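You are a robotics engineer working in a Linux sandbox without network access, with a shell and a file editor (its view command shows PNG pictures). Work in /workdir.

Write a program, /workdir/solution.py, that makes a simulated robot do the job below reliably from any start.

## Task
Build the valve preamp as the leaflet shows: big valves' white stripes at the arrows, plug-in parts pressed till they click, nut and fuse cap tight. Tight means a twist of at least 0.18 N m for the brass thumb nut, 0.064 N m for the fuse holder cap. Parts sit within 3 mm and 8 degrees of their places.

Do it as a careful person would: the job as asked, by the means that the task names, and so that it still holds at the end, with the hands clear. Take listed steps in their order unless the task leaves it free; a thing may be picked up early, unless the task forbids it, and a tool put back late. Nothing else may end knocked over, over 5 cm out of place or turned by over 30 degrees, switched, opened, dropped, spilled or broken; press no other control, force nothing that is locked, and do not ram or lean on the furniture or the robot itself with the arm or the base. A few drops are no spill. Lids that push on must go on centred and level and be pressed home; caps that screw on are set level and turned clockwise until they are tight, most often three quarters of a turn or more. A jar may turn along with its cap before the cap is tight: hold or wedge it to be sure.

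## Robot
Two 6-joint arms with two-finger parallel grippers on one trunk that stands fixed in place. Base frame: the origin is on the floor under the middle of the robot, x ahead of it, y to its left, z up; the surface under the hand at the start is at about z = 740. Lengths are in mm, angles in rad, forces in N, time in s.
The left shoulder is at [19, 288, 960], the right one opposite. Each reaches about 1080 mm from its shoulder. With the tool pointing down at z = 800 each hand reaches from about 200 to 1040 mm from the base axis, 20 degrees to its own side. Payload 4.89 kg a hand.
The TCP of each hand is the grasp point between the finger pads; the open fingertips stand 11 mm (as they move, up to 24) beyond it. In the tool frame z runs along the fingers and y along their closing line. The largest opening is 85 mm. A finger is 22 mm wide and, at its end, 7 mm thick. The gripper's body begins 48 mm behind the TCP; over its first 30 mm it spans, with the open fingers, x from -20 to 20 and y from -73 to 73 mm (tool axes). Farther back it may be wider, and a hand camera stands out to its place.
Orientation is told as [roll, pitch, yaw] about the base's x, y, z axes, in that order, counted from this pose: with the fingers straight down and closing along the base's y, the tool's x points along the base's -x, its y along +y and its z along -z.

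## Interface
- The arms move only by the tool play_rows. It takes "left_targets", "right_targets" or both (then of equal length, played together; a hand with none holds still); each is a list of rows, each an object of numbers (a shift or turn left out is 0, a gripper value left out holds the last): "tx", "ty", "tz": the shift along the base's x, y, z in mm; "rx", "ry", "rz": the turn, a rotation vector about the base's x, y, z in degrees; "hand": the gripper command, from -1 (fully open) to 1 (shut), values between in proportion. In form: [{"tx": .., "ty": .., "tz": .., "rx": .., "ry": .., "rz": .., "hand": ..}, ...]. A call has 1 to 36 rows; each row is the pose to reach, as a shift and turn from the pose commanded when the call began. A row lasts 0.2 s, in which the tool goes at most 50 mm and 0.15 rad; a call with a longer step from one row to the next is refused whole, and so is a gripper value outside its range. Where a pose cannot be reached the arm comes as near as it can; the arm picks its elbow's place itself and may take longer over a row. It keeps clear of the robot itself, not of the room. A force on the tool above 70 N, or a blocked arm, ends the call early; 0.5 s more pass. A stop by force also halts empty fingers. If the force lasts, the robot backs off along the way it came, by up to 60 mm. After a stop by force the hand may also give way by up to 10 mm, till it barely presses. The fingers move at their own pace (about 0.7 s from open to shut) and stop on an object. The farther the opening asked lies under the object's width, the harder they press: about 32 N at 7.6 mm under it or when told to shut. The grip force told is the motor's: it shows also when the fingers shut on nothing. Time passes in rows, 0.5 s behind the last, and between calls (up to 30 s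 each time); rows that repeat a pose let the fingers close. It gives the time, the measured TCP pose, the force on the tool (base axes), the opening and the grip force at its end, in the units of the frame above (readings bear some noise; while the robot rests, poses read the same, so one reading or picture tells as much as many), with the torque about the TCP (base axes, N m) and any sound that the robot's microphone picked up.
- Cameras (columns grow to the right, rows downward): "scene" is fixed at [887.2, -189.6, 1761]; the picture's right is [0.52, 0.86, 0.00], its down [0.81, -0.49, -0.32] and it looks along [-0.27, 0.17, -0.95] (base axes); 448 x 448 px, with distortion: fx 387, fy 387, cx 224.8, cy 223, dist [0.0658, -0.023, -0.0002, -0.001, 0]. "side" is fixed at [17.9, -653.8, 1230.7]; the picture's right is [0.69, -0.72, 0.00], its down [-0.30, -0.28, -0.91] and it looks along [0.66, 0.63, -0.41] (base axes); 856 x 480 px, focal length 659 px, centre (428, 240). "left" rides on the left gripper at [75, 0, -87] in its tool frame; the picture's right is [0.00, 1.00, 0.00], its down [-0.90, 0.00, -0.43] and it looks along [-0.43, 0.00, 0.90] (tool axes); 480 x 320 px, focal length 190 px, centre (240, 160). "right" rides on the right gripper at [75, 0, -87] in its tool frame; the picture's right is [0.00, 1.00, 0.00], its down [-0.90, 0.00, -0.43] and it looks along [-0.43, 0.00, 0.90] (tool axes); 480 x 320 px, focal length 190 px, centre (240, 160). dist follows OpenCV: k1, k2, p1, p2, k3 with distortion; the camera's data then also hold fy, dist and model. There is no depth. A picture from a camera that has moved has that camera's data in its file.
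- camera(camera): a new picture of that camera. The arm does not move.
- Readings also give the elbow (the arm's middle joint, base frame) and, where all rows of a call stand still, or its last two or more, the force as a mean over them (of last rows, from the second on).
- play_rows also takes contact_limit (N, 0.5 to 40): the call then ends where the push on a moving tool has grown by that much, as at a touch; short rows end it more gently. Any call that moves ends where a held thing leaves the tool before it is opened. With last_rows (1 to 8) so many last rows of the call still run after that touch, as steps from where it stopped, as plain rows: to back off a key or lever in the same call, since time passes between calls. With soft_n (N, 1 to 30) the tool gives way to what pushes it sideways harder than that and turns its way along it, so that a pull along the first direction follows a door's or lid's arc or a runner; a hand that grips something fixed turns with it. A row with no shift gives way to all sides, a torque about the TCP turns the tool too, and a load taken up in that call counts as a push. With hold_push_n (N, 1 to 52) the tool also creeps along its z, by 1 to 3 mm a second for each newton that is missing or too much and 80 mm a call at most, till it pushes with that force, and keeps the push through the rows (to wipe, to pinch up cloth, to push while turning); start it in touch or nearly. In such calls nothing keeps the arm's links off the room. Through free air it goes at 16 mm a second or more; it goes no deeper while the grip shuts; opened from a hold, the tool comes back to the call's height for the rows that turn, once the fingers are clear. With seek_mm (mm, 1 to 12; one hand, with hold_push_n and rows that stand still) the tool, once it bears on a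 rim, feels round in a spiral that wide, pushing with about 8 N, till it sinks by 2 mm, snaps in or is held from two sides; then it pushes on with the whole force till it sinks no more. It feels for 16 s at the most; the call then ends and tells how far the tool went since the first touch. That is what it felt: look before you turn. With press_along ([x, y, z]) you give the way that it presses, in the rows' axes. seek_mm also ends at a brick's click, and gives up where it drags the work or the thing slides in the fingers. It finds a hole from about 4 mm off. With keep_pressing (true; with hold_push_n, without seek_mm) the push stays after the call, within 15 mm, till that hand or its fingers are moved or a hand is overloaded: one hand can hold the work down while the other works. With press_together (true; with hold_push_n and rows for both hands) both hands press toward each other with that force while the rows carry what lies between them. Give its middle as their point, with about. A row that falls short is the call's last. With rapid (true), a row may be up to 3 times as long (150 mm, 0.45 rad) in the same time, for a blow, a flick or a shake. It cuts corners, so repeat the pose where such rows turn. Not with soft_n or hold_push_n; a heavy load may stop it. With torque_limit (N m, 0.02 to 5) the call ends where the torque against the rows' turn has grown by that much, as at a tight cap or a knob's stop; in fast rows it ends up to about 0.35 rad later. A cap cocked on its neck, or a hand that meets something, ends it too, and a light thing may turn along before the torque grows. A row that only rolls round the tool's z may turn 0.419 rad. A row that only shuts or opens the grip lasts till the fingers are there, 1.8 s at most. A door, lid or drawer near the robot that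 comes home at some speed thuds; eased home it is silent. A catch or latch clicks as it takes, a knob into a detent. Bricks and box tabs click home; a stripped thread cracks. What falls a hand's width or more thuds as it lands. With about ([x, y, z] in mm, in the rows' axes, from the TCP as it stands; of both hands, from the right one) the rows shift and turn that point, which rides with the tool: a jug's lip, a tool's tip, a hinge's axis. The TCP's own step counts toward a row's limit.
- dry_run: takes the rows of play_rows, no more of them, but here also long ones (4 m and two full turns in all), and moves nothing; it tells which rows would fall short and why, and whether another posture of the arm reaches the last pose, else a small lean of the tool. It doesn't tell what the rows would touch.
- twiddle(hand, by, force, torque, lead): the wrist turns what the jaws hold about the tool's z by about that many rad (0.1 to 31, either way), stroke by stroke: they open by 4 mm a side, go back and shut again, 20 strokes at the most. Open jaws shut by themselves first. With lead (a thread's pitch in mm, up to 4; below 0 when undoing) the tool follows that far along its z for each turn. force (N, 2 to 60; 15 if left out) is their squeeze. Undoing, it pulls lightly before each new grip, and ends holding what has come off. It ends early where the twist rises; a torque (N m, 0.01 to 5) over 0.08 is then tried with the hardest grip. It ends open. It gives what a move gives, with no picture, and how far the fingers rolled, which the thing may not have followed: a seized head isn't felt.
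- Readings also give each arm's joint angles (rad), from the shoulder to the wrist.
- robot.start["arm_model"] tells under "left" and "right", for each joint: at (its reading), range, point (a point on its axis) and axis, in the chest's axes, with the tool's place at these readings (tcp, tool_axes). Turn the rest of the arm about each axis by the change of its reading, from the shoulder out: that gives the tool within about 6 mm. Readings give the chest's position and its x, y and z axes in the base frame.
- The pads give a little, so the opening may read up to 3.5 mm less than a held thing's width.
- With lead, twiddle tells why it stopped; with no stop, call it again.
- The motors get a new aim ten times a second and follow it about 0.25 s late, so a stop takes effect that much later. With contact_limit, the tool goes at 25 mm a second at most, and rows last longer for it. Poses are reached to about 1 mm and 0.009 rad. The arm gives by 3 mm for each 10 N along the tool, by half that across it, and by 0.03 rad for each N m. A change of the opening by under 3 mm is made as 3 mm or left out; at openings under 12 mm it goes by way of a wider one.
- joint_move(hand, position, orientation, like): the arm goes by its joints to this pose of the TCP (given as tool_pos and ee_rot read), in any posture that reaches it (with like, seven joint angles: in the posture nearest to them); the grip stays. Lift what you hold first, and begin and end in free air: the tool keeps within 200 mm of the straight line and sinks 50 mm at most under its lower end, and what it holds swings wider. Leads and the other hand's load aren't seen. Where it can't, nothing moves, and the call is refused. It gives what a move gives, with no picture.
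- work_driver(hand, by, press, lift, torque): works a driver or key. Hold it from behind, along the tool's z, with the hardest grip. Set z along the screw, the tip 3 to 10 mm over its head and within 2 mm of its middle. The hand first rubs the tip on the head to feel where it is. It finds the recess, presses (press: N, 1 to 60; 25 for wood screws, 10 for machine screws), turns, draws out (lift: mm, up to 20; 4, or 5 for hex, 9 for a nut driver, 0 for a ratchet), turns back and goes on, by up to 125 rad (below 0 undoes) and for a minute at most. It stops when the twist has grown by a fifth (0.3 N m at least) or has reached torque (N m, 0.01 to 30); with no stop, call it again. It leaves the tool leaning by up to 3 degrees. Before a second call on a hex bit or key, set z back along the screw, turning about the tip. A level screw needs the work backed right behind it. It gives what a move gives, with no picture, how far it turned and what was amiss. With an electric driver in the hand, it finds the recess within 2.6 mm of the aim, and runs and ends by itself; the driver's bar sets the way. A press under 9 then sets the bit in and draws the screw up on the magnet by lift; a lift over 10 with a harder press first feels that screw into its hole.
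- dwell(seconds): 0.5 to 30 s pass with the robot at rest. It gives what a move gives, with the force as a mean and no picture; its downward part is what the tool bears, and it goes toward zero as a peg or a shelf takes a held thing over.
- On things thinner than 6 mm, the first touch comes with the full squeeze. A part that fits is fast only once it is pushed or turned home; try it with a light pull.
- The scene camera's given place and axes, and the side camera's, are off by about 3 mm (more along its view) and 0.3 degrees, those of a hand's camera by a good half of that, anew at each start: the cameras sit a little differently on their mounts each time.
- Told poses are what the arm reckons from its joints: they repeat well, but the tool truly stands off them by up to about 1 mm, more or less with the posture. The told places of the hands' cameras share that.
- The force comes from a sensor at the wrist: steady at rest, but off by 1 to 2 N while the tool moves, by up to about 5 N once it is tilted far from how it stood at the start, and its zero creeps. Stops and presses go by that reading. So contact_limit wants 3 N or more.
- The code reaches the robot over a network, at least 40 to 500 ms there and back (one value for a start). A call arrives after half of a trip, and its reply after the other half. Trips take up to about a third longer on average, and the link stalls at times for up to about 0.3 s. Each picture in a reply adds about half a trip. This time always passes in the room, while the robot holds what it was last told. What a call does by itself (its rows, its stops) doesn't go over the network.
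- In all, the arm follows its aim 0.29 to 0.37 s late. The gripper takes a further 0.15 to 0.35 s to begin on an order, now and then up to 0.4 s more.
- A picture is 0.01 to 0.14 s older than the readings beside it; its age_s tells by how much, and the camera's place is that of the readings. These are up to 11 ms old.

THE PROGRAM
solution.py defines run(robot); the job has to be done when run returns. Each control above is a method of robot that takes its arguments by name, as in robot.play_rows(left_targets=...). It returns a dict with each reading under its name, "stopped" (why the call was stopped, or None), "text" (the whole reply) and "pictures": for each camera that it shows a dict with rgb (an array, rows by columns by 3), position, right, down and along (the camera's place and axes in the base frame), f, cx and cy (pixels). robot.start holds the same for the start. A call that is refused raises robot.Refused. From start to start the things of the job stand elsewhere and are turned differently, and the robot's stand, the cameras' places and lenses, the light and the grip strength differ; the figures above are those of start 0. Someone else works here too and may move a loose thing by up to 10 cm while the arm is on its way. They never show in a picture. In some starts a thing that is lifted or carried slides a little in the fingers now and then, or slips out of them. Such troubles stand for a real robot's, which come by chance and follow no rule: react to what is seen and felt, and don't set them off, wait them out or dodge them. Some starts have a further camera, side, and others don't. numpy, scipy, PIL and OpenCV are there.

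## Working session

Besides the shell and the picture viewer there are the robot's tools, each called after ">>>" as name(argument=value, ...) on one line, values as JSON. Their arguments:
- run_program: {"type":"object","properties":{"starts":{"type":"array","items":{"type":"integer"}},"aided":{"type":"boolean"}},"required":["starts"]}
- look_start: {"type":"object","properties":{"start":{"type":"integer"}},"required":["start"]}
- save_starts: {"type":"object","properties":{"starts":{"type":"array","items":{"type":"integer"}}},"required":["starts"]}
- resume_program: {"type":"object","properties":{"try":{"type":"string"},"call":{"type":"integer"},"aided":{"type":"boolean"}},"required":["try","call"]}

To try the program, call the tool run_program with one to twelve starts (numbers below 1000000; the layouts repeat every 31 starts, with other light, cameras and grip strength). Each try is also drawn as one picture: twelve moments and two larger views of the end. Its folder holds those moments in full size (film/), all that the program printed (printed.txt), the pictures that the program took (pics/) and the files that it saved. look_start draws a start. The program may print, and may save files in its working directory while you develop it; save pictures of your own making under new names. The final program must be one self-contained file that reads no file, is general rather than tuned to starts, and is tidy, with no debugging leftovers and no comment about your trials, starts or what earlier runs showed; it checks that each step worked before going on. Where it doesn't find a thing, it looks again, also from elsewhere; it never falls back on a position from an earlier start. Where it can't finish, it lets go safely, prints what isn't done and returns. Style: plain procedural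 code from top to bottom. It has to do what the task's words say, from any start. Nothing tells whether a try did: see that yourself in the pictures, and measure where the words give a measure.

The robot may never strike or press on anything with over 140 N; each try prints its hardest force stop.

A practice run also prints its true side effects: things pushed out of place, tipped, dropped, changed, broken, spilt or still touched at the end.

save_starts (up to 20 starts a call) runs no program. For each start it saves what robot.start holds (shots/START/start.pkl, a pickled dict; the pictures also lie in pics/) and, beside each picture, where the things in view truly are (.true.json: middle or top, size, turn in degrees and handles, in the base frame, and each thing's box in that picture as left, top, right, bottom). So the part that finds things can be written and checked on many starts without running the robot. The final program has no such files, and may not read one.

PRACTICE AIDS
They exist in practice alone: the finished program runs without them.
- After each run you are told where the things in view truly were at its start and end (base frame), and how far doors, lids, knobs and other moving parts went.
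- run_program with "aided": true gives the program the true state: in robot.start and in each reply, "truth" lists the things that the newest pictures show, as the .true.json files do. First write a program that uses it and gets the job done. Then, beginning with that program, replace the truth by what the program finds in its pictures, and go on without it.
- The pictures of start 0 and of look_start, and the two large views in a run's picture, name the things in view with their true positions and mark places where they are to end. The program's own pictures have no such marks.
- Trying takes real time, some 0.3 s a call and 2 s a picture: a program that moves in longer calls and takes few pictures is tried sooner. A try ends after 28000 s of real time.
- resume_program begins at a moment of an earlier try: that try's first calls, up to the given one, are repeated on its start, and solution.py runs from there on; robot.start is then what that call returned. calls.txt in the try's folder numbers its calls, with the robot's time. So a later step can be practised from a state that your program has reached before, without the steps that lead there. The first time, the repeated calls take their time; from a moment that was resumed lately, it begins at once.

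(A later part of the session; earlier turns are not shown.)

```bash
cd /workdir && cat src/50_finding.py src/60_room.py
```

```text
# ---------------------------------------------------------------- telling parts from what lies behind them

# Brightness, redness and blueness, all as logarithms against the mat, and roughness: their means, then their spreads.
PALETTE = dict(
    mat=((0, 0, 0, -3.9), (0.25, 0.014, 0.016, 0.45)),
    wood=((0.3, 0.165, -0.31, -3.6), (0.25, 0.02, 0.03, 0.45)),
    red=((-0.5, 0.55, -0.12, -3.3), (0.4, 0.2, 0.03, 0.7)),
    cork=((-0.05, 0.27, -0.42, -2.2), (0.35, 0.035, 0.06, 0.6)),
    rubber=((-0.58, 0.05, -0.075, -3.1), (0.12, 0.015, 0.018, 0.8)),
    black=((-1.0, 0.055, -0.07, -2.3), (0.33, 0.035, 0.045, 0.55)),
    copper=((-0.6, 0.6, -0.72, -2.0), (0.45, 0.11, 0.2, 0.7)),
    steel=((0.1, 0.04, -0.06, -2.9), (0.38, 0.03, 0.045, 0.75)),
    brass=((0.25, 0.22, -0.75, -2.3), (0.45, 0.08, 0.22, 0.6)),
    glass=((-0.45, 0.05, -0.1, -2.3), (0.25, 0.04, 0.055, 0.5)),
    brown=((-0.6, 0.48, -0.39, -2.5), (0.28, 0.07, 0.09, 0.5)),
    blue=((-0.78, -0.19, 0.44, -2.5), (0.3, 0.12, 0.14, 0.6)),
    cream=((0.35, 0.1, -0.2, -2.5), (0.4, 0.025, 0.05, 0.65)))
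BACKDROPS = ("mat", "wood", "red", "cork")
MATERIALS = [name for name in PALETTE if name not in BACKDROPS]
RIVALS = dict(brown=("black", "glass", "steel"), black=("brown",))
# To tell a part's ends apart: rings on an end, each with a mix of the logarithms of red, green and blue;
# how deep they lie under the end (in glass); and a value that the sum of the mixes exceeds at the top only.
ENDS = dict(capacitor=({5: (1, 0, -1)}, 0, -0.3), knob=({1.2: (0, 1, 0), 8: (1, -1, -1)}, 0, 0.25),
            cap=({3.5: (0, 1, 0), 9.8: (0, -1, 0)}, 0, 0.0), small=({3.5: (-1, 0, 0)}, 14, 0.2),
            shield=({2: (0, -1, 0), 9: (0, 2, 0), 13.9: (0, -1, 0)}, 0, 0.1))
FLAT_TOPPED = ("capacitor", "knob", "cap", "shield", "nut")
SURE = 0.8
STEEL = MATERIALS.index("steel")
TABLE_LOW, TABLE_HIGH = np.array([-900.0, 3.0, 0.0]), np.array([-3.0, 590.0, 0.0])
# Where on the mat a part's middle would be if it sat on one of the stands that fit it.
SEATS = dict(pad=[(-220, 110, 14)], disc=[(-320, 110, 15)], fuse=[(-90, -105, 16)],
             rectifier=[(u, 105, 53) for u in (215, 290, 365)], output=[(u, 105, 46) for u in (215, 290, 365)],
             small=[(215, 15, 30), (280, 15, 30)])
LEAFLET_HALF, LEAFLET_HEIGHT, LEAFLET_LEAN = 210.0, 302.0, np.pi / 6
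# Radius and height of what stands up from the chassis at each site.
FITTINGS = dict(bolt=(9.7, 54), rect=(16.5, 12), out1=(16.5, 12), out2=(16.5, 12), filter1=(15.7, 12),
                filter2=(15.7, 12), input1=(15.8, 9), input2=(15.8, 9), fuse=(7, 20), gain=(6, 14))


def post(pose, u, v, radius, height):
    return placed(pose, np.concatenate([RING * radius + [u, v, h] for h in (0, height)]))


def leaflet_points(across, up):
    """Points of the leaflet's sheet in its own axes, which start under the middle of its lower edge."""
    return np.stack(np.broadcast_arrays(across, np.sin(LEAFLET_LEAN) * up, 5 + np.cos(LEAFLET_LEAN) * up), -1)


def leaflet_sheet(margin, count):
    """A grid of points over the whole leaflet, with a margin beside and below it."""
    across, up = np.linspace(-1, 1, count) * (LEAFLET_HALF + margin), np.linspace(-margin, LEAFLET_HEIGHT, count)
    return leaflet_points(*lattice(across, up).reshape(-1, 2).T)


def measure_grey(views):
    """Each hand camera's colour for the mat, against which it judges all other colours."""
    spots = placed(cell.mat, lattice(np.linspace(-330, 330, 40), np.linspace(-140, 140, 20), [0]).reshape(1, -1, 3))
    for hand in HANDS:
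        colours = []
        for view in views:
            pixels = project(view, spots)
            clear = (sample(view["free"], pixels) > 0.9) & ~behind_chassis(view["eye"], spots) & (view["hand"] == hand)
            colours.append(sample(view["image"], pixels)[clear])
        cell.grey[hand] = np.median(np.concatenate(colours), 0).astype(np.float32)


def halved(image):
    return cv2.resize(image, None, fx=0.5, fy=0.5, interpolation=cv2.INTER_AREA)


def against_mat(colours, view):
    return np.log((colours / cell.grey[view["hand"]] * 100 + 12) / 112)


def likeness(view):
    """How well each pixel of the halved picture goes with each colour of the palette."""
    red, green, blue = against_mat(halved(view["image"]), view).transpose(2, 0, 1)
    rough = np.log(np.sqrt(halved(cv2.GaussianBlur(view["edges"][..., 2], (0, 0), 1.5))) + 0.01)
    traits = green, red - green, blue - green, rough
    return {name: (1 + sum(((trait - m) / s) ** 2 for trait, m, s in zip(traits, means, spreads)) / 5) ** -4.5
            / float(np.prod(spreads)) for name, (means, spreads) in PALETTE.items()}


def silhouettes(view, shapes):
    image = np.zeros(view["free"].shape, np.float32)
    for points in shapes:
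        paint(image, view, points, 1)
    return halved(image)


def fit_signs(views, images, points, signs, guess, spread):
    """The pose on the table at which the images have these signs at these points; the guess is in the mat's axes."""
    def pose_of(numbers):
        return np.r_[placed(cell.mat, [numbers[0], numbers[1], TABLE_Z - MAT_Z]), cell.mat[3] + numbers[2]]

    def score(trials):
        spots = np.array([placed(pose_of(numbers), points) for numbers in trials])
        return sum(sample(image * halved(view["free"]), project(view, spots) / 2 - 0.25) @ signs
                   for view, image in zip(views, images))
    return pose_of(search(score, guess, spread, 14, 400)[0])


def find_table(views):
    """The table's front right corner: it is bright within the two edges that meet there, and dark beyond them."""
    brights = [np.clip(halved(view["image"][..., 1]) / cell.grey[view["hand"]][1] * 5 - 3.5, -1, 1) for view in views]
    insets = np.array([-14, -7, -2, 2, 7, 14])
    front, right = lattice(np.linspace(-880, -30, 30), insets, [0]), lattice(-insets, np.linspace(30, 330, 12), [0])
    front, right = front.reshape(-1, 3), right.reshape(-1, 3)
    signs = np.sign(np.r_[front[:, 1], -right[:, 0]])
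    cell.table = fit_signs(views, brights, np.r_[front, right], signs, (447, -212, 0), (12, 12, 0.02))


def find_leaflet(views):
    """The leaflet stands behind the mat: wood shows before and beside its sheet, and none within it."""
    views = views_of(placed(cell.mat, [0, 260, 0]), views, 14)
    woods = [like["wood"] / sum(like.values()) - 0.5 for like in map(likeness, views)]
    across, up = np.linspace(-1, 1, 24), np.linspace(10, 100, 6)
    points, signs = [], []
    for inset in (-24, -12, -4, 4, 12, 24):
        points.append(leaflet_points(across * LEAFLET_HALF, inset))
        points += [leaflet_points(side * (LEAFLET_HALF - inset), up) for side in (-1, 1)]
        signs += [-np.sign(inset)] * (len(across) + 2 * len(up))
    cell.leaflet = fit_signs(views, woods, np.concatenate(points), signs, (0, 260, 0), (60, 50, 0.2))


def weigh_colours(view):
    """Note how much each pixel speaks for each material and against the backdrop, and where the backdrop is known."""
    like = likeness(view)
    chassis = placed(cell.chassis, box_surface((-153, -88, -48), (153, 88, 0), 400))
    stands = [post(cell.mat, u, v, radius + 3, height + 1) for u, v, radius, height in STANDS]
    backdrop = like["mat"] + like["wood"]
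    backdrop += like["red"] * silhouettes(view, [chassis]) + like["cork"] * silhouettes(view, stands)
    rest = sum(like[name] for name in MATERIALS) + like["cork"]
    signs = []
    for name in MATERIALS:
        against = backdrop + sum(like[rival] for rival in RIVALS.get(name, ()))
        signs.append((like[name] - against) / (like[name] + against + 0.25 * (rest - like[name]) + 0.02))
    view["signs"] = np.vstack(signs)
    table = placed(cell.table, box_surface(TABLE_LOW, TABLE_HIGH, 40))
    sheet = leaflet_sheet(5, 9)
    clutter = [placed(cell.leaflet, np.r_[sheet, sheet * [1, 1.2, 0]])]
    clutter += [post(cell.chassis, *SITES[site], radius + 1, height + 1) for site, (radius, height) in FITTINGS.items()]
    brightest = halved(view["image"]).max(2)
    view["known"] = halved(view["free"]) * silhouettes(view, [table]) * (1 - silhouettes(view, clutter))
    view["known"][brightest > max(215, 0.96 * brightest.max())] *= 0.15


def ground_height(points):
    """Height of the table, the mat or the chassis under these points."""
    on_mat = (np.abs(local(cell.mat, points))[..., :2] < MAT_HALF).all(-1)
    on_deck = (np.abs(local(cell.chassis, points))[..., :2] < CHASSIS_HALF).all(-1)
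    return np.where(on_deck, DECK_Z, np.where(on_mat, MAT_Z, TABLE_Z))


def skin(kind):
    """Patches of a part's surface about its middle: points, normals scaled by the areas, and materials."""
    patches, sections, hole = [], SECTIONS[kind], HOLES.get(kind, 0)
    for i, (h0, h1, r0, r1, material, *_) in enumerate(sections):
        count = int(np.ceil((h1 - h0) / 12))
        for k in range(count):
            share, ring = (k + 0.5) / count, RING[k % 2::2]
            radius = r0 + (r1 - r0) * share
            patches.append((ring * radius + UP * (h0 + (h1 - h0) * share),
                            (ring * (h1 - h0) + UP * (r0 - r1)) * radius / count, material))
        below, above = sections[i - 1][3] if i else 0, sections[i + 1][2] if i + 1 < len(sections) else 0
        for height, outer, inner, way in ((h0, r0, max(below, hole), -1), (h1, r1, max(above, hole), 1)):
            if outer > inner + 1:
                for ring, share in ((RING[::2], 0.35), (RING[1::2], 0.8)):
                    patches.append((ring * (inner + (outer - inner) * share) + UP * height,
                                    np.tile(UP * way * (outer ** 2 - inner ** 2) / 4, (6, 1)), material))
    points, normals = joined([patch[:2] for patch in patches])
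    # Only their bases tell the big valves apart.
    normals *= np.repeat([2.5 if kind in KEYED and patch[2] != "glass" else 1 for patch in patches], 6)[:, None]
    return points - UP * LENGTH[kind] / 2, normals, np.repeat([MATERIALS.index(patch[2]) for patch in patches], 6)


def colour_score(kind, middles, axes, views):
    """For each pose of a part: how well the pictures show its materials where it would be seen, from -1 to 1."""
    points, normals, materials = skin(kind)
    sideways = unit(np.cross(axes, (0.6, 0.8, 0.01)))
    rots = np.stack([sideways, np.cross(axes, sideways), axes], 1)
    points, normals = (middles[:, None] + points @ rots).astype(np.float32), (normals @ rots).astype(np.float32)
    # Steel that does not face upward only mirrors the ground.
    normals[:, materials == STEEL] *= np.clip(unit(normals[:, materials == STEEL])[..., 2:], 0.1, 1)
    total, seen, whole = np.zeros((3, len(middles)))
    for view in views:
        near = (sample(view["free"], project(view, middles)[None])[0] > 0) & (norm(middles - view["eye"]) < 400)
        if near.any():
            sight = view["eye"].astype(np.float32) - points[near]
            distances = norm(view["eye"] - middles[near])[:, None]
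            area = np.maximum(np.einsum("ijk,ijk->ij", sight, normals[near]), 0) / distances ** 3
            pixels = project(view, points[near]) / 2 - 0.25
            weights = area * sample(view["known"], pixels) * ~behind_chassis(view["eye"], points[near])
            pixels[..., 1] += materials * len(view["known"])
            total[near] += (weights * sample(view["signs"], pixels)).sum(1)
            seen[near] += weights.sum(1)
            whole[near] += area.sum(1)
    return total / (0.7 * seen + 0.3 * whole + 0.2 * RADIUS[kind] ** 2 / 200 ** 2) - 0.04 * unrest(kind, middles, axes)


def ground_gap(kind, middles, axes):
    """How high the lowest point of a part in each of these poses would be over the ground."""
    downward = (axes * axes[:, 2:] - UP) / (norm(axes[:, :2])[:, None] + 0.05)
    lowest = np.array([middles + (h - LENGTH[kind] / 2) * axes + r * downward
                       for h0, h1, r0, r1, *_ in SECTIONS[kind] for h, r in ((h0, r0), (h1, r1))])
    return (lowest[..., 2] - ground_height(lowest)).min(0)


def height_over_ground(part):
    return ground_gap(part.kind, part.middle[None], part.axis[None])[0]


def unrest(kind, middles, axes):
    """How far a part in each of these poses would hang in the air or sink into the ground."""
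    gap, stands = ground_gap(kind, middles, axes), np.array(STANDS)
    by_stand = (norm(local(cell.mat, middles)[:, None, :2] - stands[:, :2]) - stands[:, 2]).min(1)
    leeway = np.where(np.abs(axes[:, 2]) > 0.995, np.where(by_stand < 5, 13, 1.5),
                      np.where(by_stand < LENGTH[kind] / 2, 13, 6))
    return np.maximum(-gap - 1.5, 0) + np.maximum(gap - leeway, 0)


def top_evidence(kind, end, outward, view):
    """How much one picture of an end of a part speaks for its being the top."""
    rings, depth, middling = ENDS[kind]
    value, seen = -middling, 1.0
    for radius, mix in rings.items():
        ring = end + radius * RING @ frame(outward).T
        points = np.concatenate([ring - below * outward for below in np.linspace(0, depth, 6)])
        pixels = project(view, points)[None]
        value += against_mat(np.median(sample(view["image"], pixels)[0], 0), view) @ mix
        seen = min(seen, (sample(view["free"], pixels) * ~behind_chassis(view["eye"], points)).mean())
    facing = 0.5 if depth else max(outward @ unit(view["eye"] - end) - 0.25, 0)
    return seen * facing * np.clip(value, -0.4, 0.4) * (200 / norm(view["eye"] - end)) ** 2


def right_way_round(part, views):
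    """The part with its axis pointing to its top, where only the colours of its two ends tell top from foot."""
    evidence = part.evidence
    for view, way in product(views, (1, -1)):
        outward = way * part.axis
        evidence += way * top_evidence(part.kind, part.middle + outward * LENGTH[part.kind] / 2, outward, view)
    part = changed(part, evidence=evidence)
    return part if evidence >= 0 else flipped(part)


def likely_poses(kind, views, spots, axes, height, count):
    """The few best poses of a part with one of these axes, its middle at this height over the spots of a grid."""
    materials = {MATERIALS.index(section[4]) for section in SECTIONS[kind]}
    probes = spots + UP * (height + (LENGTH[kind] / 2 * abs(axes[0][2]) if materials == {STEEL} else 0))
    total, seen = np.zeros((2,) + spots.shape[:2])
    for view in views:
        pixels = project(view, probes) / 2 - 0.25
        weights = sample(view["known"], pixels) / norm(probes - view["eye"]) ** 2 * ~behind_chassis(view["eye"], probes)
        total += weights * np.max([sample(view["signs"], pixels + [0, m * len(view["known"])]) for m in materials], 0)
        seen += weights
    promise = cv2.GaussianBlur(total / (seen + 250 ** -2), (0, 0), RADIUS[kind] / 10)
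    best = spots.reshape(-1, 3)[np.argsort(-promise.ravel())[:count * (75 if len(axes) > 1 else 375)]] + UP * height
    middles, axes = np.repeat(best, len(axes), 0), np.tile(axes, (len(best), 1))
    scores, poses = colour_score(kind, middles, axes, views), []
    while len(poses) < count and scores.max() > 0:
        i = scores.argmax()
        poses.append(make_part(kind, middles[i], axes[i]))
        scores[(norm(middles - middles[i]) < max(0.4 * LENGTH[kind], RADIUS[kind])) & (axes @ axes[i] > 0.7)] = -1
    return poses


def guesses_for(kind, views, spots, count):
    """Where a part might stand, lie, sit on its stand or have landed on its top."""
    guesses = likely_poses(kind, views, spots, [UP], LENGTH[kind] / 2, count)
    guesses += [make_part(kind, placed(cell.mat, seat), UP) for seat in SEATS.get(kind, [])]
    if LENGTH[kind] > RADIUS[kind]:
        ways = [heading(a) for a in np.arange(0, 2 * np.pi, np.pi / (10 if LENGTH[kind] > 50 else 6))]
        guesses += likely_poses(kind, views, spots, ways, RADIUS[kind] + 1, count)
    if kind in FLAT_TOPPED:
        guesses += likely_poses(kind, views, spots, [-UP], LENGTH[kind] / 2, count // 2)
    return guesses


def settle(part, views, shift=3.0, lean=0.15):
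    """The part moved to where the pictures' colours and edges put it; its score tells how sure that is."""
    views, kind = views_of(part.middle, views, 10), part.kind
    if not views:
        return changed(part, score=0)
    tilts = frame(part.axis)[:, :2].T
    numbers, _ = search(lambda x: colour_score(kind, part.middle + x[:, :3], unit(part.axis + x[:, 3:] @ tilts), views),
                        np.zeros(5), [shift] * 3 + [lean] * 2, 5, 48)
    rough = changed(part, middle=part.middle + numbers[:3], axis=unit(part.axis + numbers[3:] @ tilts))
    fits = [refine(rough, views, [3] * 3, 0.15)]
    if abs(rough.axis[2]) > 0.85:
        height = ground_height(rough.middle) + LENGTH[kind] / 2
        height += 12 * (kind in ("pad", "disc") and rough.middle[2] > height + 7)
        level = changed(rough, middle=np.r_[rough.middle[:2], height], axis=UP * np.sign(rough.axis[2]))
        fits.append(refine(level, views, [3, 3, 0.3], 0.002))
        if kind in ENDS and kind in FLAT_TOPPED:
            fits = [right_way_round(changed(fit, evidence=0.3 * fit.axis[2]), views) for fit in fits]
    elif rough.axis[2] < 0.3 and kind in ENDS:
        fits = [refine(right_way_round(fits[0], views), views, [1] * 3, 0.05, (1, 0.7))]
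    elif rough.axis[2] < 0.3:
        fits.append(refine(flipped(rough), views, [3] * 3, 0.15))
    for fit in fits:
        fit.score = rate_fit(fit, views) + 0.15 * (abs(fit.axis[2]) > 0.9999) - 0.2 * (fit.axis[2] < -0.85)
    best = max(fits, key=lambda fit: fit.score)
    return changed(best, middle=best.middle - UP * np.clip(height_over_ground(best), -2.5, 0))


def rate_fit(fit, views):
    """How sure a fit is: by its colours and edges, more so for the fuse in its stand, less where grips have failed."""
    on_stand = fit.kind == "fuse" and norm(fit.middle - placed(cell.mat, SEATS["fuse"][0])) < 4
    failures = sum(grip.kind == fit.kind and norm(grip.middle - fit.middle) < 15 for grip in cell.failed)
    colours = colour_score(fit.kind, fit.middle[None], fit.axis[None], views)[0]
    return colours + 3 * fit.found + 0.5 * on_stand - 0.15 * min(failures, 2)


def sunk_in(part, other):
    """Whether one part would reach deep into another."""
    for share in (0.2, 0.5, 0.8):
        offset = along_part(part, LENGTH[part.kind] * share) - along_part(other, 0)
        height, aside = offset @ other.axis, norm(np.cross(offset, other.axis))
        if 0 < height < LENGTH[other.kind] and aside < radius_at(other.kind, height) + 0.4 * RADIUS[part.kind]:
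            return True
    return False


def set_aside(part, views):
    """Keep a part's pixels from speaking for any other part."""
    for view in views:
        view["known"] *= 1 - silhouettes(view, [rings_of(part, 1.5)])


def best_fit(kind, views, spots, others):
    """The likeliest part of this kind that is clear of the others, from many guesses if a few bring no plain result."""
    fits = []
    for count in (4, 16):
        if not any(fit.score > SURE + 0.5 for fit in fits):
            fits += [fit for fit in (settle(guess, views) for guess in guesses_for(kind, views, spots, count))
                     if fit.score > SURE and fit.found > 0.2 and not any(sunk_in(fit, other) for other in others)]
    return max(fits, key=lambda fit: fit.score, default=None)


def find_parts(views, known, near=None):
    """Search these views for the parts that are not among the known ones, everywhere or around a point."""
    low, high = TABLE_LOW, TABLE_HIGH
    if near is not None:
        low, high = np.maximum(low, local(cell.table, near) - 160), np.minimum(high, local(cell.table, near) + 160)
    spots = placed(cell.table, lattice(np.arange(low[0], high[0], 5), np.arange(low[1], high[1], 5), [0])[:, :, 0])
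    spots[..., 2] = ground_height(spots)
    parts = []
    for part in known:
        set_aside(part, views)
    for kind, count in COUNTS.items():
        for _ in range(count - sum(part.kind == kind for part in known + parts)):
            part = best_fit(kind, views, spots, known + parts)
            if part:
                parts.append(part)
                set_aside(part, views)
    return parts


# ---------------------------------------------------------------- room to move

# Heights over the chassis: of a seated part's foot, and of the rim that its foot passes on the way there.
SEATING = dict(pad=(0, 54), transformer=(4, 54), disc=(34, 54), nut=(39.5, 54), fuse=(0, 19), cap=(12, 19),
               rectifier=(1, 12), output=(1, 12), capacitor=(0, 12), small=(2, 9), knob=(4, 14), shield=(0, 58))


def seated_part(kind, site):
    return make_part(kind, placed(cell.chassis, [*SITES[site], SEATING[kind][0] + LENGTH[kind] / 2]), UP)


def seated_parts():
    return [seated_part(kind, site) for kind, site in cell.seated]


def same_place(part, other, tolerance):
    return part.kind == other.kind and norm(part.middle - other.middle) < tolerance


def held_part(hand):
    position, rot = tool_pose(hand)
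    return moved(cell.held[hand], rot, position)


@lru_cache(maxsize=None)
def revolved(profile):
    """Points about 3 mm apart on the surface that a profile of heights and radii sweeps about the z axis."""
    rings = []
    for a, b in zip(profile, profile[1:]):
        for height, radius in np.linspace(a, b, int(norm(np.subtract(b, a)) / 3) + 2):
            angles = np.linspace(0, 2 * np.pi, int(radius * 2) + 1, endpoint=False)
            rings += [radius * heading(angle) + height * UP for angle in angles]
    return np.array(rings)


def part_surface(part):
    rims = [rim for h0, h1, r0, r1, *_ in SECTIONS[part.kind] for rim in ((h0, r0), (h1, r1))]
    return revolved(((0, 0), *rims, (LENGTH[part.kind], 0))) @ frame(part.axis).T + along_part(part, 0)


def post_surface(u, v, radius, height):
    return revolved(((0, radius), (height, radius), (height, 0))) + [u, v, 0]


def block_of(part):
    return part.middle, frame(part.axis), np.array([0, 0, LENGTH[part.kind] / 2]), RADIUS[part.kind]


def obstacles(without=None):
    """Points on everything that stands on the table, but for one part."""
    chassis = [box_surface((-150, -85, -48), (150, 85, 0), 4)]
    chassis += [post_surface(*SITES[site], *size) for site, size in FITTINGS.items()]
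    mat = [post_surface(*stand) for stand in STANDS] + [edge[0] for edge in rectangle(*MAT_HALF, -2, 3)]
    parts = [part for part in cell.loose + seated_parts() if not (without and same_place(part, without, 0.1))]
    return np.concatenate([placed(cell.chassis, np.concatenate(chassis)), placed(cell.mat, np.concatenate(mat)),
                           placed(cell.leaflet, leaflet_sheet(4, 50) - [0, 4, 0]), *map(part_surface, parts)])


def room_for(position, rot, blocks, cloud):
    """The least distance, up to 30 mm, from blocks that ride with the tool to the points of a cloud or the ground."""
    points = (cloud - position) @ rot
    points = points[(np.abs(points[:, 0]) < 130) & (np.abs(points[:, 1]) < 110) & (points[:, 2] < 150)]
    room = 30.0
    for middle, axes, half, rounding in blocks:
        near = points[np.abs(points[:, 2] - middle[2]) < np.abs(axes[2]) @ half + rounding + room]
        beyond = np.abs((near - middle) @ axes) - half
        aside = np.hypot(*np.maximum(beyond[:, :2], 0).T) + np.minimum(beyond[:, :2].max(1), 0) - rounding
        outside = np.hypot(np.maximum(aside, 0), np.maximum(beyond[:, 2], 0))
        room = (outside + np.minimum(np.maximum(aside, beyond[:, 2]), 0)).min(initial=room)
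    tips = np.concatenate([middle + CORNERS * half @ axes.T for middle, axes, half, _ in blocks[:4]]) @ rot.T + position
    return min(room, 3 * (tips[:, 2] - ground_height(tips)).min() + 3)


def arm_fits(hand, position, rot, cloud):
    """Whether the arm reaches this pose with its wrist and forearm well clear of everything."""
    joints, reached = inverse(hand, position, rot)
    points = forward(hand, joints)[2]
    links = np.vstack([points[4], np.linspace(points[3], points[2], 5)])
    return reached and links[:, 2].min() > MAT_Z + 90 and min(norm(cloud - link).min() for link in links) > 85


def travel(hand, position, rot, opening=None):
    """Take a hand, and what it holds, to a pose in free air: straight if there is room, else up, across and down."""
    cloud, (start, start_rot) = obstacles(), tool_pose(hand)
    blocks = gripper_blocks(opening_of(hand)) + gripper_blocks(opening or opening_of(hand))[:10]
    if hand in cell.held:
        blocks.append(block_of(cell.held[hand]))
    way = way_to(hand, position, rot)
    count = 2 + int(norm(position - start) / 20 + norm(turn_between(start_rot, rot)) / 0.3)
    rots = [way(share)[1] for share in np.linspace(0, 1, count)]
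    needed = min(22, min(room_for(*pose, blocks, cloud) for pose in ((start, start_rot), (position, rot))) - 2)
    for height in (0, 860, 900, 940, 980, 1030, 1080):
        first, last = (np.r_[end[:2], max(end[2], height)] for end in (start, position))
        poses = zip(np.linspace(first, last, count), rots)
        if all(room_for(*pose, blocks, cloud) > (needed if height == 0 else 22) for pose in poses):
            break
    pace = 0.7 if hand in cell.held else 1.0
    if first[2] > start[2] + 1:
        move({hand: (first, start_rot)}, pace=pace)
    if last[2] > position[2] + 1:
        move({hand: (last, rot)}, opening, pace)
    return move({hand: (position, rot)}, opening, pace)
```

```bash
cd /workdir && cat src/70_taking.py src/75_in_hand.py
```

```text
# ---------------------------------------------------------------- keeping track of the loose parts

def hand_for(point):
    return "left" if point[1] > 0 else "right"


def look_at_table(hand):
    view = look(hand)
    weigh_colours(view)
    return view


def look_from(hand, spots, side, lowest):
    """Pictures from over these spots, each from as low as there is room."""
    park(OTHER[hand])
    cloud, blocks, views = obstacles(), gripper_blocks(FULL_OPENING), []
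    for spot in spots:
        poses = [looking_pose(hand, spot, side, lowest + rise) for rise in (0, 25, 55, 90, 140, 210)]
        travel(hand, *next((pose for pose in poses if room_for(*pose, blocks, cloud) > 25), poses[-1]), FULL_OPENING)
        views.append(look_at_table(hand))
    return views


def look_around(hand, part):
    """Three close pictures of a part: from two opposite sides, which are its ends if it lies, and from between them."""
    lying = abs(part.axis[2]) < 0.8
    along = unit(part.axis * [1, 1, 0]) if lying else heading(cell.mat[3] + np.pi / 2)
    side = np.cross(along, UP)
    side, reach = side * np.sign(side @ tool_pose(hand)[1][:, 0] + 1e-6), 90 + lying * LENGTH[part.kind] / 3
    spots = [part.middle + ahead * along + aside * side for ahead, aside in ((-reach, 20), (reach, 20), (0, 95))]
    return look_from(hand, spots, side, 830 if lying else 850)


def loose_parts(kind):
    return [part for part in cell.loose if part.kind == kind and not part.missed]


def known_parts():
    return [part for part in cell.loose if not part.missed] + seated_parts() + [held_part(hand) for hand in cell.held]


def update_parts(views, point=None):
    """Check the loose parts around a point against new pictures, and look for those that are no longer there."""
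    for i, part in enumerate(cell.loose):
        if not part.missed and (point is None or norm(part.middle - point) < 110):
            fit = settle(part, views, 2, 0.08)
            if fit.score > SURE:
                cell.loose[i] = fit
            else:
                part.missed = True
                cell.lost.append(part.middle)
    for part in find_parts(views, known_parts(), point):
        stale = [old for old in cell.loose if old.missed and old.kind == part.kind]
        forget(min(stale, key=lambda old: norm(old.middle - part.middle), default=None))
        cell.loose.append(part)


def forget(part):
    cell.loose = [other for other in cell.loose if other is not part]


def search_for(kind):
    """Look around each place where a part was lost and then, if there is none of this kind, all over the table."""
    while cell.lost:
        point = np.r_[cell.lost.pop()[:2], MAT_Z]
        if len(known_parts()) < sum(COUNTS.values()):
            views = look_from(hand_for(point), point + RING[::2] * 120, heading(cell.mat[3]), 890)
            others = list(cell.lost)
            update_parts(views, point)
            cell.lost = others
    for height in (945, 1000):
        if not loose_parts(kind):
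            for hand in HANDS:
                park(hand)
            views = survey_views(height)
            for view in views:
                weigh_colours(view)
            update_parts(views)
    if not loose_parts(kind):
        raise Trouble(f"the {kind} was not found")


# ---------------------------------------------------------------- taking a part and putting it down

# For a grip from the top: the part's width and how far the fingertips may reach down it.
# For a grip from the side, which leaves the top free for the other hand: heights over the foot, with the widths there.
GRIPS = dict(
    pad=(56, (5, 3), ()),
    transformer=(56.5, (22, 17), ((4, 57),)),
    disc=(50, (9, 6), ()),
    nut=(25, (11, 8, 6), ((-3, 25),)),
    fuse=(6.3, (10, 7), ((7, 6.3),)),
    cap=(22, (15, 11, 8), ((-1, 22),)),
    rectifier=(32, (22,), ((21.5, 30.5), (65, 42))),
    output=(28.2, (26, 20), ((21.5, 30.5), (44, 28.2))),
    capacitor=(24.4, (18, 13), ((10, 24.4), (3, 24.4))),
    small=(20.8, (24, 19), ((18, 20.8), (13, 20.8))),
    shield=(28.5, (20, 14), ((24, 28.5), (10, 28.5))),
    knob=(29, (13, 9, 6.5), ((-4, 29),)))
FINGER_GAPS = (7, 4.5, 3)


def grip_at(part, height, rot, width, inset, gap, cost):
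    """A grip with the part's axis, at this height, so far in from the fingertips; the open fingers leave this gap."""
    position = along_part(part, height) - rot[:, 2] * (fingertip(width) - inset)
    return SimpleNamespace(kind=part.kind, middle=part.middle, position=position, rot=rot, width=width, gap=gap,
                           cost=cost, opening=min(width + 2 * gap, FULL_OPENING))


def top_grips(part, slants, reference=(1, 0, 0), count=24):
    width, depths, _ = GRIPS[part.kind]
    angles = np.arange(count) * 2 * np.pi / count
    for angle, slant, (rank, depth), gap in product(angles, slants, enumerate(depths), FINGER_GAPS):
        rot = frame(-part.axis, reference) @ turn(UP * angle) @ turn([0, slant, 0])
        yield grip_at(part, LENGTH[part.kind] - depth + 4, rot, width, 4, gap, 1.2 * rank + 7 * abs(slant))


def side_grips(part, places):
    swings, slants = np.radians([0, -12, 12, -25, 25, -38, 38]), np.radians([0, -12, 12, -25, -38])
    for swing, slant, way in product(swings, slants, (-1, 1)):
        across = turn(part.axis * swing) @ frame(part.axis, -UP)[:, 0]
        rot = frame(across * np.cos(slant) - part.axis * np.sin(slant), way * part.axis)
        for (rank, (height, width)), inset, gap in product(enumerate(places), (9, 4.5), FINGER_GAPS):
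            cost = 3 + 0.7 * rank + 4 * abs(slant) + 0.8 * (inset < 9)
            yield grip_at(part, height, rot, width, min(inset, width / 2 - 0.5), gap, cost)


def any_places(kind):
    """Heights and widths for side grips all along a part, from its middle outward; they serve only to move it."""
    heights = LENGTH[kind] * np.array([0.5, 0.65, 0.35, 0.8, 0.2, 0.95, 0.05])
    return [(height, 2 * max(radius_at(kind, height + rise) for rise in range(-9, 10))) for height in heights]


def rate_grips(grips, cloud):
    """The grips from best to worst, by the room that they leave the fingers."""
    blocks = lru_cache(maxsize=None)(lambda shut, opening: gripper_blocks(shut)[:2] + gripper_blocks(opening))
    for grip in grips:
        grip.room = min(room_for(grip.position, grip.rot, blocks(grip.width, grip.opening), cloud), grip.gap)
        grip.merit = 1.5 * min(grip.room, 3.5) + 0.5 * grip.room - grip.cost
    return sorted(grips, key=lambda grip: -grip.merit)


def backed_off(position, rot, distance):
    return position - rot[:, 2] * distance, rot


def plan_grip(part, places):
    """The best grip on a loose part that one of the arms can take, by its upper end or at these places on its side."""
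    upward = flipped(part) if part.axis[2] < -0.8 else part
    grips = list(top_grips(upward, np.radians([0, -12, 12, -24, 24, -35, 35]))) if upward.axis[2] > 0.4 else []
    grips += list(side_grips(part, places)) if upward.axis[2] < 0.8 else []
    grips = [grip for grip in grips if grip.rot[2, 2] < -0.68]
    for grip in grips:
        grip.cost += 3 * np.arccos(min(1, -grip.rot[2, 2])) + 0.1 * (grip.rot[:, 0] @ unit(part.middle * [1, 1, 0]))
        grip.cost += sum(2.5 for old in cell.failed
                         if norm(old.position - grip.position) < 6 and abs(old.rot[:, 1] @ grip.rot[:, 1]) > 0.98)
    cloud, refused = obstacles(part), []
    for grip in rate_grips(grips, cloud[norm(cloud - part.middle) < 380]):
        for hand in (hand_for(part.middle), OTHER[hand_for(part.middle)]):
            poses = [backed_off(grip.position, grip.rot, 60), (grip.position, grip.rot)]
            like_refused = any(norm(rot[:, 2] - grip.rot[:, 2]) < 0.05 and rot[:, 0] @ grip.rot[:, 0] > 0.5
                               for other, rot in refused if other == hand)
            if not like_refused and all(arm_fits(hand, *pose, cloud) for pose in poses):
                park(OTHER[hand])
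                if can_reach(hand, poses):
                    grip.hand = hand
                    return grip
                refused.append((hand, grip.rot))
    raise Trouble(f"the {part.kind} is out of reach")


def force_along(hand):
    return -np.dot(cell.reading[hand + "_wrist_force"], tool_pose(hand)[1][:, 2])


def relax(hand):
    """Draw back until the tool barely presses."""
    if force_along(hand) > 3:
        shift_by(hand, -0.3 * (force_along(hand) - 1) * tool_pose(hand)[1][:, 2])


def feel_towards(hand, goal, limit):
    """Go slowly to a point, or as far as the first touch; tell by how much the tool stays short of it."""
    for _ in range(3):
        before = tool_pose(hand)[0]
        if not shift_by(hand, goal - before, contact_limit=limit) or norm(tool_pose(hand)[0] - before) < 1:
            break
    return (goal - tool_pose(hand)[0]) @ tool_pose(hand)[1][:, 2]


def close_on(hand, part, grip):
    """Go straight in from where the hand stands, feeling for anything in the way, and shut the fingers on the part."""
    short = feel_towards(hand, grip.position, 6)
    if short < 4:
        relax(hand)
        set_grip(hand, 0)
    if short >= 4 or abs(opening_of(hand) - grip.width) > 4.5:
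        cell.failed.append(grip)
        set_grip(hand, grip.opening)
        shift_by(hand, -50 * grip.rot[:, 2])
        raise Trouble(f"the {part.kind} was not gripped")
    position, rot = tool_pose(hand)
    held = moved(part, rot.T, -rot.T @ position)
    cell.held[hand] = changed(held, middle=held.middle * [1, 0, 1], axis=unit(held.axis * [1, 0, 1]),
                              width=opening_of(hand), stripe=None)


def look_closely(part):
    """The part as close pictures show it now."""
    update_parts(look_around(hand_for(part.middle), part), part.middle)
    fresh = min(loose_parts(part.kind), key=lambda other: norm(other.middle - part.middle), default=None)
    if fresh is None or norm(fresh.middle - part.middle) > 25:
        raise Trouble(f"the {part.kind} has moved")
    return fresh


def take(part, grip):
    """Take a part with this grip, unless a last picture from just before it shows that it has gone."""
    hand = grip.hand
    reach = max((part_surface(part) - grip.position) @ -grip.rot[:, 2]) + fingertip(grip.opening)
    travel(hand, *backed_off(grip.position, grip.rot, reach + 22), grip.opening)
    views = [look_at_table(hand)]
    fit = refine(part, views, [1.5, 1.5, 0.5], 0.02)
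    part.doubted = not part.doubted and (rate_fit(fit, views) < 0.5 or norm(fit.middle - part.middle) > 4)
    if part.doubted:
        raise Trouble(f"the {part.kind} may have moved")
    close_on(hand, part, grip)
    forget(part)
    cell.clicked = False
    shift_by(hand, 60 * UP, 12)


def ease_of(part):
    """Which part of a kind comes first: one that is in the way on the chassis, then one that stands free."""
    room = cKDTree(obstacles(part)).query(part_surface(part))[0].min()
    return 50 * (ground_height(part.middle) > MAT_Z) + 5 * part.axis[2] + min(room, 12)


def choose(kind):
    """The loose part of this kind that is to be fitted next."""
    search_for(kind)
    return look_closely(max(loose_parts(kind), key=ease_of))


def pick_up(part):
    """Take a part so that it can be fitted; one that is hemmed in is first moved into the open."""
    grip = plan_grip(part, GRIPS[part.kind][2])
    if grip.room < 1 and abs(part.axis[2]) < 0.8:
        other = plan_grip(part, any_places(part.kind))
        if other.room > grip.room + 1:
            take(part, other)
            part = look_closely(put_down(other.hand))
            grip = plan_grip(part, GRIPS[part.kind][2])
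    take(part, grip)


def held_by(hand):
    along = cell.held[hand].axis[2]
    return "top" if along < -0.7 else "foot" if along > 0.7 else "side"


def put_down(hand):
    """Set what a hand holds on a free spot of the mat: lying if it is held by the side, else on its free end."""
    park(OTHER[hand])
    part, cloud, upright = cell.held[hand], obstacles(), held_by(hand) != "side"
    axis = -part.axis if held_by(hand) == "foot" else part.axis
    spots = placed(cell.mat, lattice(np.arange(-360, 361, 15), np.arange(-105, 106, 15), [0]).reshape(-1, 3))
    start, start_rot = tool_pose(hand)
    merits = np.minimum(cKDTree(cloud[:, :2]).query(spots[:, :2])[0], LENGTH[part.kind] / 2 + 20)
    merits -= 0.04 * norm(spots - start)
    merits -= 100 * ((ground_height(spots) > MAT_Z) | (norm(spots[:, :2]) < 350) | (spots[:, 1] * OUTWARD[hand] < -200))
    blocks, choices = gripper_blocks(part.width + 14) + [block_of(part)], []
    for spot, way in product(spots[np.argsort(-merits)[:40:3]], RING):
        rot = frame(UP, way) @ frame(axis, (1, 0, 0)).T if upright else frame(way, -UP) @ frame(axis, UP).T
        position = spot + UP * (LENGTH[part.kind] / 2 if upright else RADIUS[part.kind]) - rot @ part.middle
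        choices.append((room_for(position + 6 * UP, rot, blocks, cloud) + rot[:, 0] @ start_rot[:, 0], position, rot))
    for _, position, rot in sorted(choices, key=lambda choice: -choice[0]):
        if arm_fits(hand, position, rot, cloud) and can_reach(hand, [(position + 30 * UP, rot), (position, rot)]):
            travel(hand, position + 30 * UP, rot)
            feel_towards(hand, position - 8 * UP, 4)
            cell.loose.append(held_part(hand))
            let_go(hand, part.width + 14, 60)
            return cell.loose[-1]
    raise Trouble(f"no free spot for the {part.kind} is within reach")


def let_go(hand, opening, distance):
    relax(hand)
    del cell.held[hand]
    set_grip(hand, opening)
    shift_by(hand, -distance * tool_pose(hand)[1][:, 2])


def may_roll_off(part):
    ends = local(cell.table, part.middle + np.outer((-70, 70), unit(np.cross(part.axis, UP))))
    return abs(part.axis[2]) < 0.3 and (ends[:, 0].max() > 0 or ends[:, 1].min() < 0)


def empty_hands():
    for hand in list(cell.held):
        put_down(hand)


def secure_parts():
    """Move into the middle of the mat what lies where it could roll off the table."""
    empty_hands()
    for _ in range(4):
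        part = next((part for part in cell.loose if not part.missed and may_roll_off(part)), None)
        if part:
            part = look_closely(part)
            take(part, plan_grip(part, any_places(part.kind)))
            empty_hands()


# ---------------------------------------------------------------- a part in the hand

def slanting(hand):
    """The direction of a hand's fingers when the two hands meet."""
    return unit([0, -OUTWARD[hand], -1])


def meeting_point():
    """A place over the front of the mat where the two hands can meet, just clear of what stands there."""
    point = np.clip(placed(cell.mat, [0, -90, 0]), (470, -100, 0), (620, 100, 2000))
    cloud = obstacles()
    return np.r_[point[:2], cloud[norm(cloud[:, :2] - point[:2]) < 130, 2].max(initial=830) + 100]


def carried_along(view, before, after):
    """The view as it would be had the camera gone along with a tool from one pose to another."""
    rot = after[1] @ before[1].T
    return dict(view, eye=after[0] + rot @ (view["eye"] - before[0]), axes=view["axes"] @ rot.T)


def refit_held(hand, views, spread):
    """Fit the held part to pictures of it. The pads keep it midway between them, so it slides only in their plane."""
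    part, rot = held_part(hand), tool_pose(hand)[1]
    size = max(LENGTH[part.kind], 32)
    slides = product((0, -1.5 * spread, 1.5 * spread), np.linspace(-0.04, 0.08, 10) * size * spread)
    starts = [changed(part, middle=part.middle + rot @ [x, 0, z]) for x, z in slides]
    doubt = (0.8 if held_by(hand) == "side" else 0.35) / size
    fits = [refine(start, views, [spread, 0.4, spread], [0.04 * spread, 0.01], (4, 2.5, 1.5, 1, 0.7), rot)
            for start in starts]
    return max(fits, key=lambda fit: fit.found - doubt * norm(fit.middle - part.middle))


def hold_as(hand, part):
    position, rot = tool_pose(hand)
    cell.held[hand] = moved(part, rot.T, -rot.T @ position)


def base_brightness(part, view):
    """Directions from a big valve's axis, a degree apart on the side in view, and how bright its base is there."""
    fan = np.array([heading(angle) for angle in np.radians(np.arange(-70, 71))])
    outward = fan @ frame(part.axis, view["eye"] - part.middle).T
    points = np.array([along_part(part, height) + 15.2 * outward for height in np.linspace(15, 29, 8)])
    return outward, np.log(np.percentile(sample(view["image"], project(view, points)).min(2), 30, axis=0) + 15)


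def stripe_in_turn(part, views):
    """The rough direction of the white stripe of a valve that was turned before a camera; glints do not turn along."""
    outward, bright = map(np.array, zip(*(base_brightness(part, view) for view in views)))
    bright = cv2.blur(bright - np.sort(bright, 0)[1], (15, 1)) * np.hanning(301)[80:221]
    i, j = np.unravel_index(bright.argmax(), bright.shape)
    if bright[i, j] < 0.45:
        raise Trouble(f"the stripe of the {part.kind} was not seen")
    return unit(np.maximum(bright[i] - 0.7 * bright[i, j], 0) @ outward[i])


def stripe_in_front(part, view, front):
    """The direction of a valve's stripe that faces roughly to the front: midway between its two sharp edges."""
    outward, bright = base_brightness(part, view)
    slope = np.roll(bright, -4) - np.roll(bright, 4)
    contrast = np.sqrt(np.maximum(np.roll(slope, 10), 0) * np.maximum(-np.roll(slope, -10), 0))
    contrast *= outward @ front > 0.85
    if contrast.max() < 0.15:
        raise Trouble(f"the stripe of the {part.kind} was not seen")
    near = outward @ outward[contrast.argmax()] > 0.98
    return unit((np.maximum(contrast - 0.5 * contrast.max(), 0) * near) @ outward)


def show(hand):
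    """Turn the held part before the other hand's camera to see how it sits in the fingers."""
    watcher, part, point = OTHER[hand], cell.held[hand], meeting_point()
    way, towards = slanting(hand), slanting(watcher)
    position = point - way * part.middle[2]
    rots = [frame(way, towards) @ turn(UP * angle) for angle in np.radians([45, 135, 225, 315])]
    rots = [rot for rot in rots if inverse(hand, position, rot)[1]]
    rots.sort(key=lambda rot: inverse(hand, position, rot)[0][5])
    if abs(joints_of(hand)[5] - inverse(hand, position, rots[0])[0][5]) > np.pi:
        rots.reverse()
    station = point - towards * (norm(part_surface(part)[:, :2]).max() + 35), frame(towards, way)
    if norm(tool_pose(watcher)[0] - point) < 330:
        move({watcher: backed_off(*station, 100)}, FULL_OPENING)
    travel(hand, position, rots[0])
    travel(watcher, *backed_off(*station, 100), FULL_OPENING)
    move({watcher: station})
    shots = []
    for rot in rots:
        move({hand: (position, rot)})
        view = look(watcher)
        hide_fingers(view, hand)
        shots.append((dict(view, foreign=True), tool_pose(hand)))
    views = [carried_along(view, pose, tool_pose(hand)) for view, pose in shots]
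    move({watcher: backed_off(*station, 100)})
    fit = refit_held(hand, views, 3)
    if fit.found < 0.3:
        fit = max(fit, refit_held(hand, views, 8), key=lambda fit: fit.found)
    if fit.found < 0.18:
        raise Trouble(f"the {part.kind} could not be made out in the fingers")
    views = [dict(shifted(view, fit.slack), free=np.ones_like(view["free"])) for view in views]
    if part.kind in ENDS and part.kind in FLAT_TOPPED and held_by(hand) == "side":
        fit = right_way_round(fit, views)
    if part.kind in KEYED and held_by(hand) == "top":
        fit.stripe = stripe_in_turn(fit, views) @ tool_pose(hand)[1]
    hold_as(hand, fit)


def hand_over(giver):
    """Let the other hand take a part: by its top if it is held by the side, else by its side. Gives that hand."""
    taker, point, held, by_side = OTHER[giver], meeting_point(), cell.held[giver], held_by(giver) == "side"
    if by_side:
        rot = frame(-slanting(taker), slanting(giver)) @ frame(held.axis, UP).T
    else:
        rot = frame(slanting(giver), slanting(taker)) @ frame(held.axis, (0, 1, 0)).T
    move({giver: (point - rot @ held.middle, rot)}, pace=0.7)
    position, rot = tool_pose(giver)
    part = held_part(giver)
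    gripper = np.concatenate([block_surface(block, 3) for block in gripper_blocks(opening_of(giver))[:-1]])
    grips = top_grips(part, [0], slanting(giver), 4) if by_side else side_grips(part, GRIPS[part.kind][2])
    grips = [grip for grip in grips if grip.rot[:, 2] @ slanting(taker) > 0.96]
    for grip in grips:
        grip.cost += 1 - grip.rot[:, 0] @ tool_pose(taker)[1][:, 0] + 5 * norm(grip.rot[:, 2] - slanting(taker))
    grips = rate_grips(grips, gripper @ rot.T + position)
    grip = next((grip for grip in grips if grip.room > -1 and inverse(taker, grip.position, grip.rot)[1]), None)
    if grip is None:
        put_down(giver)
        raise Trouble(f"the other hand had no room to take the {part.kind}")
    move({taker: backed_off(grip.position, grip.rot, 110)}, grip.opening)
    move({taker: backed_off(grip.position, grip.rot, 35)})
    close_on(taker, part, grip)
    let_go(giver, held.width + 14, 110)
    return taker
```

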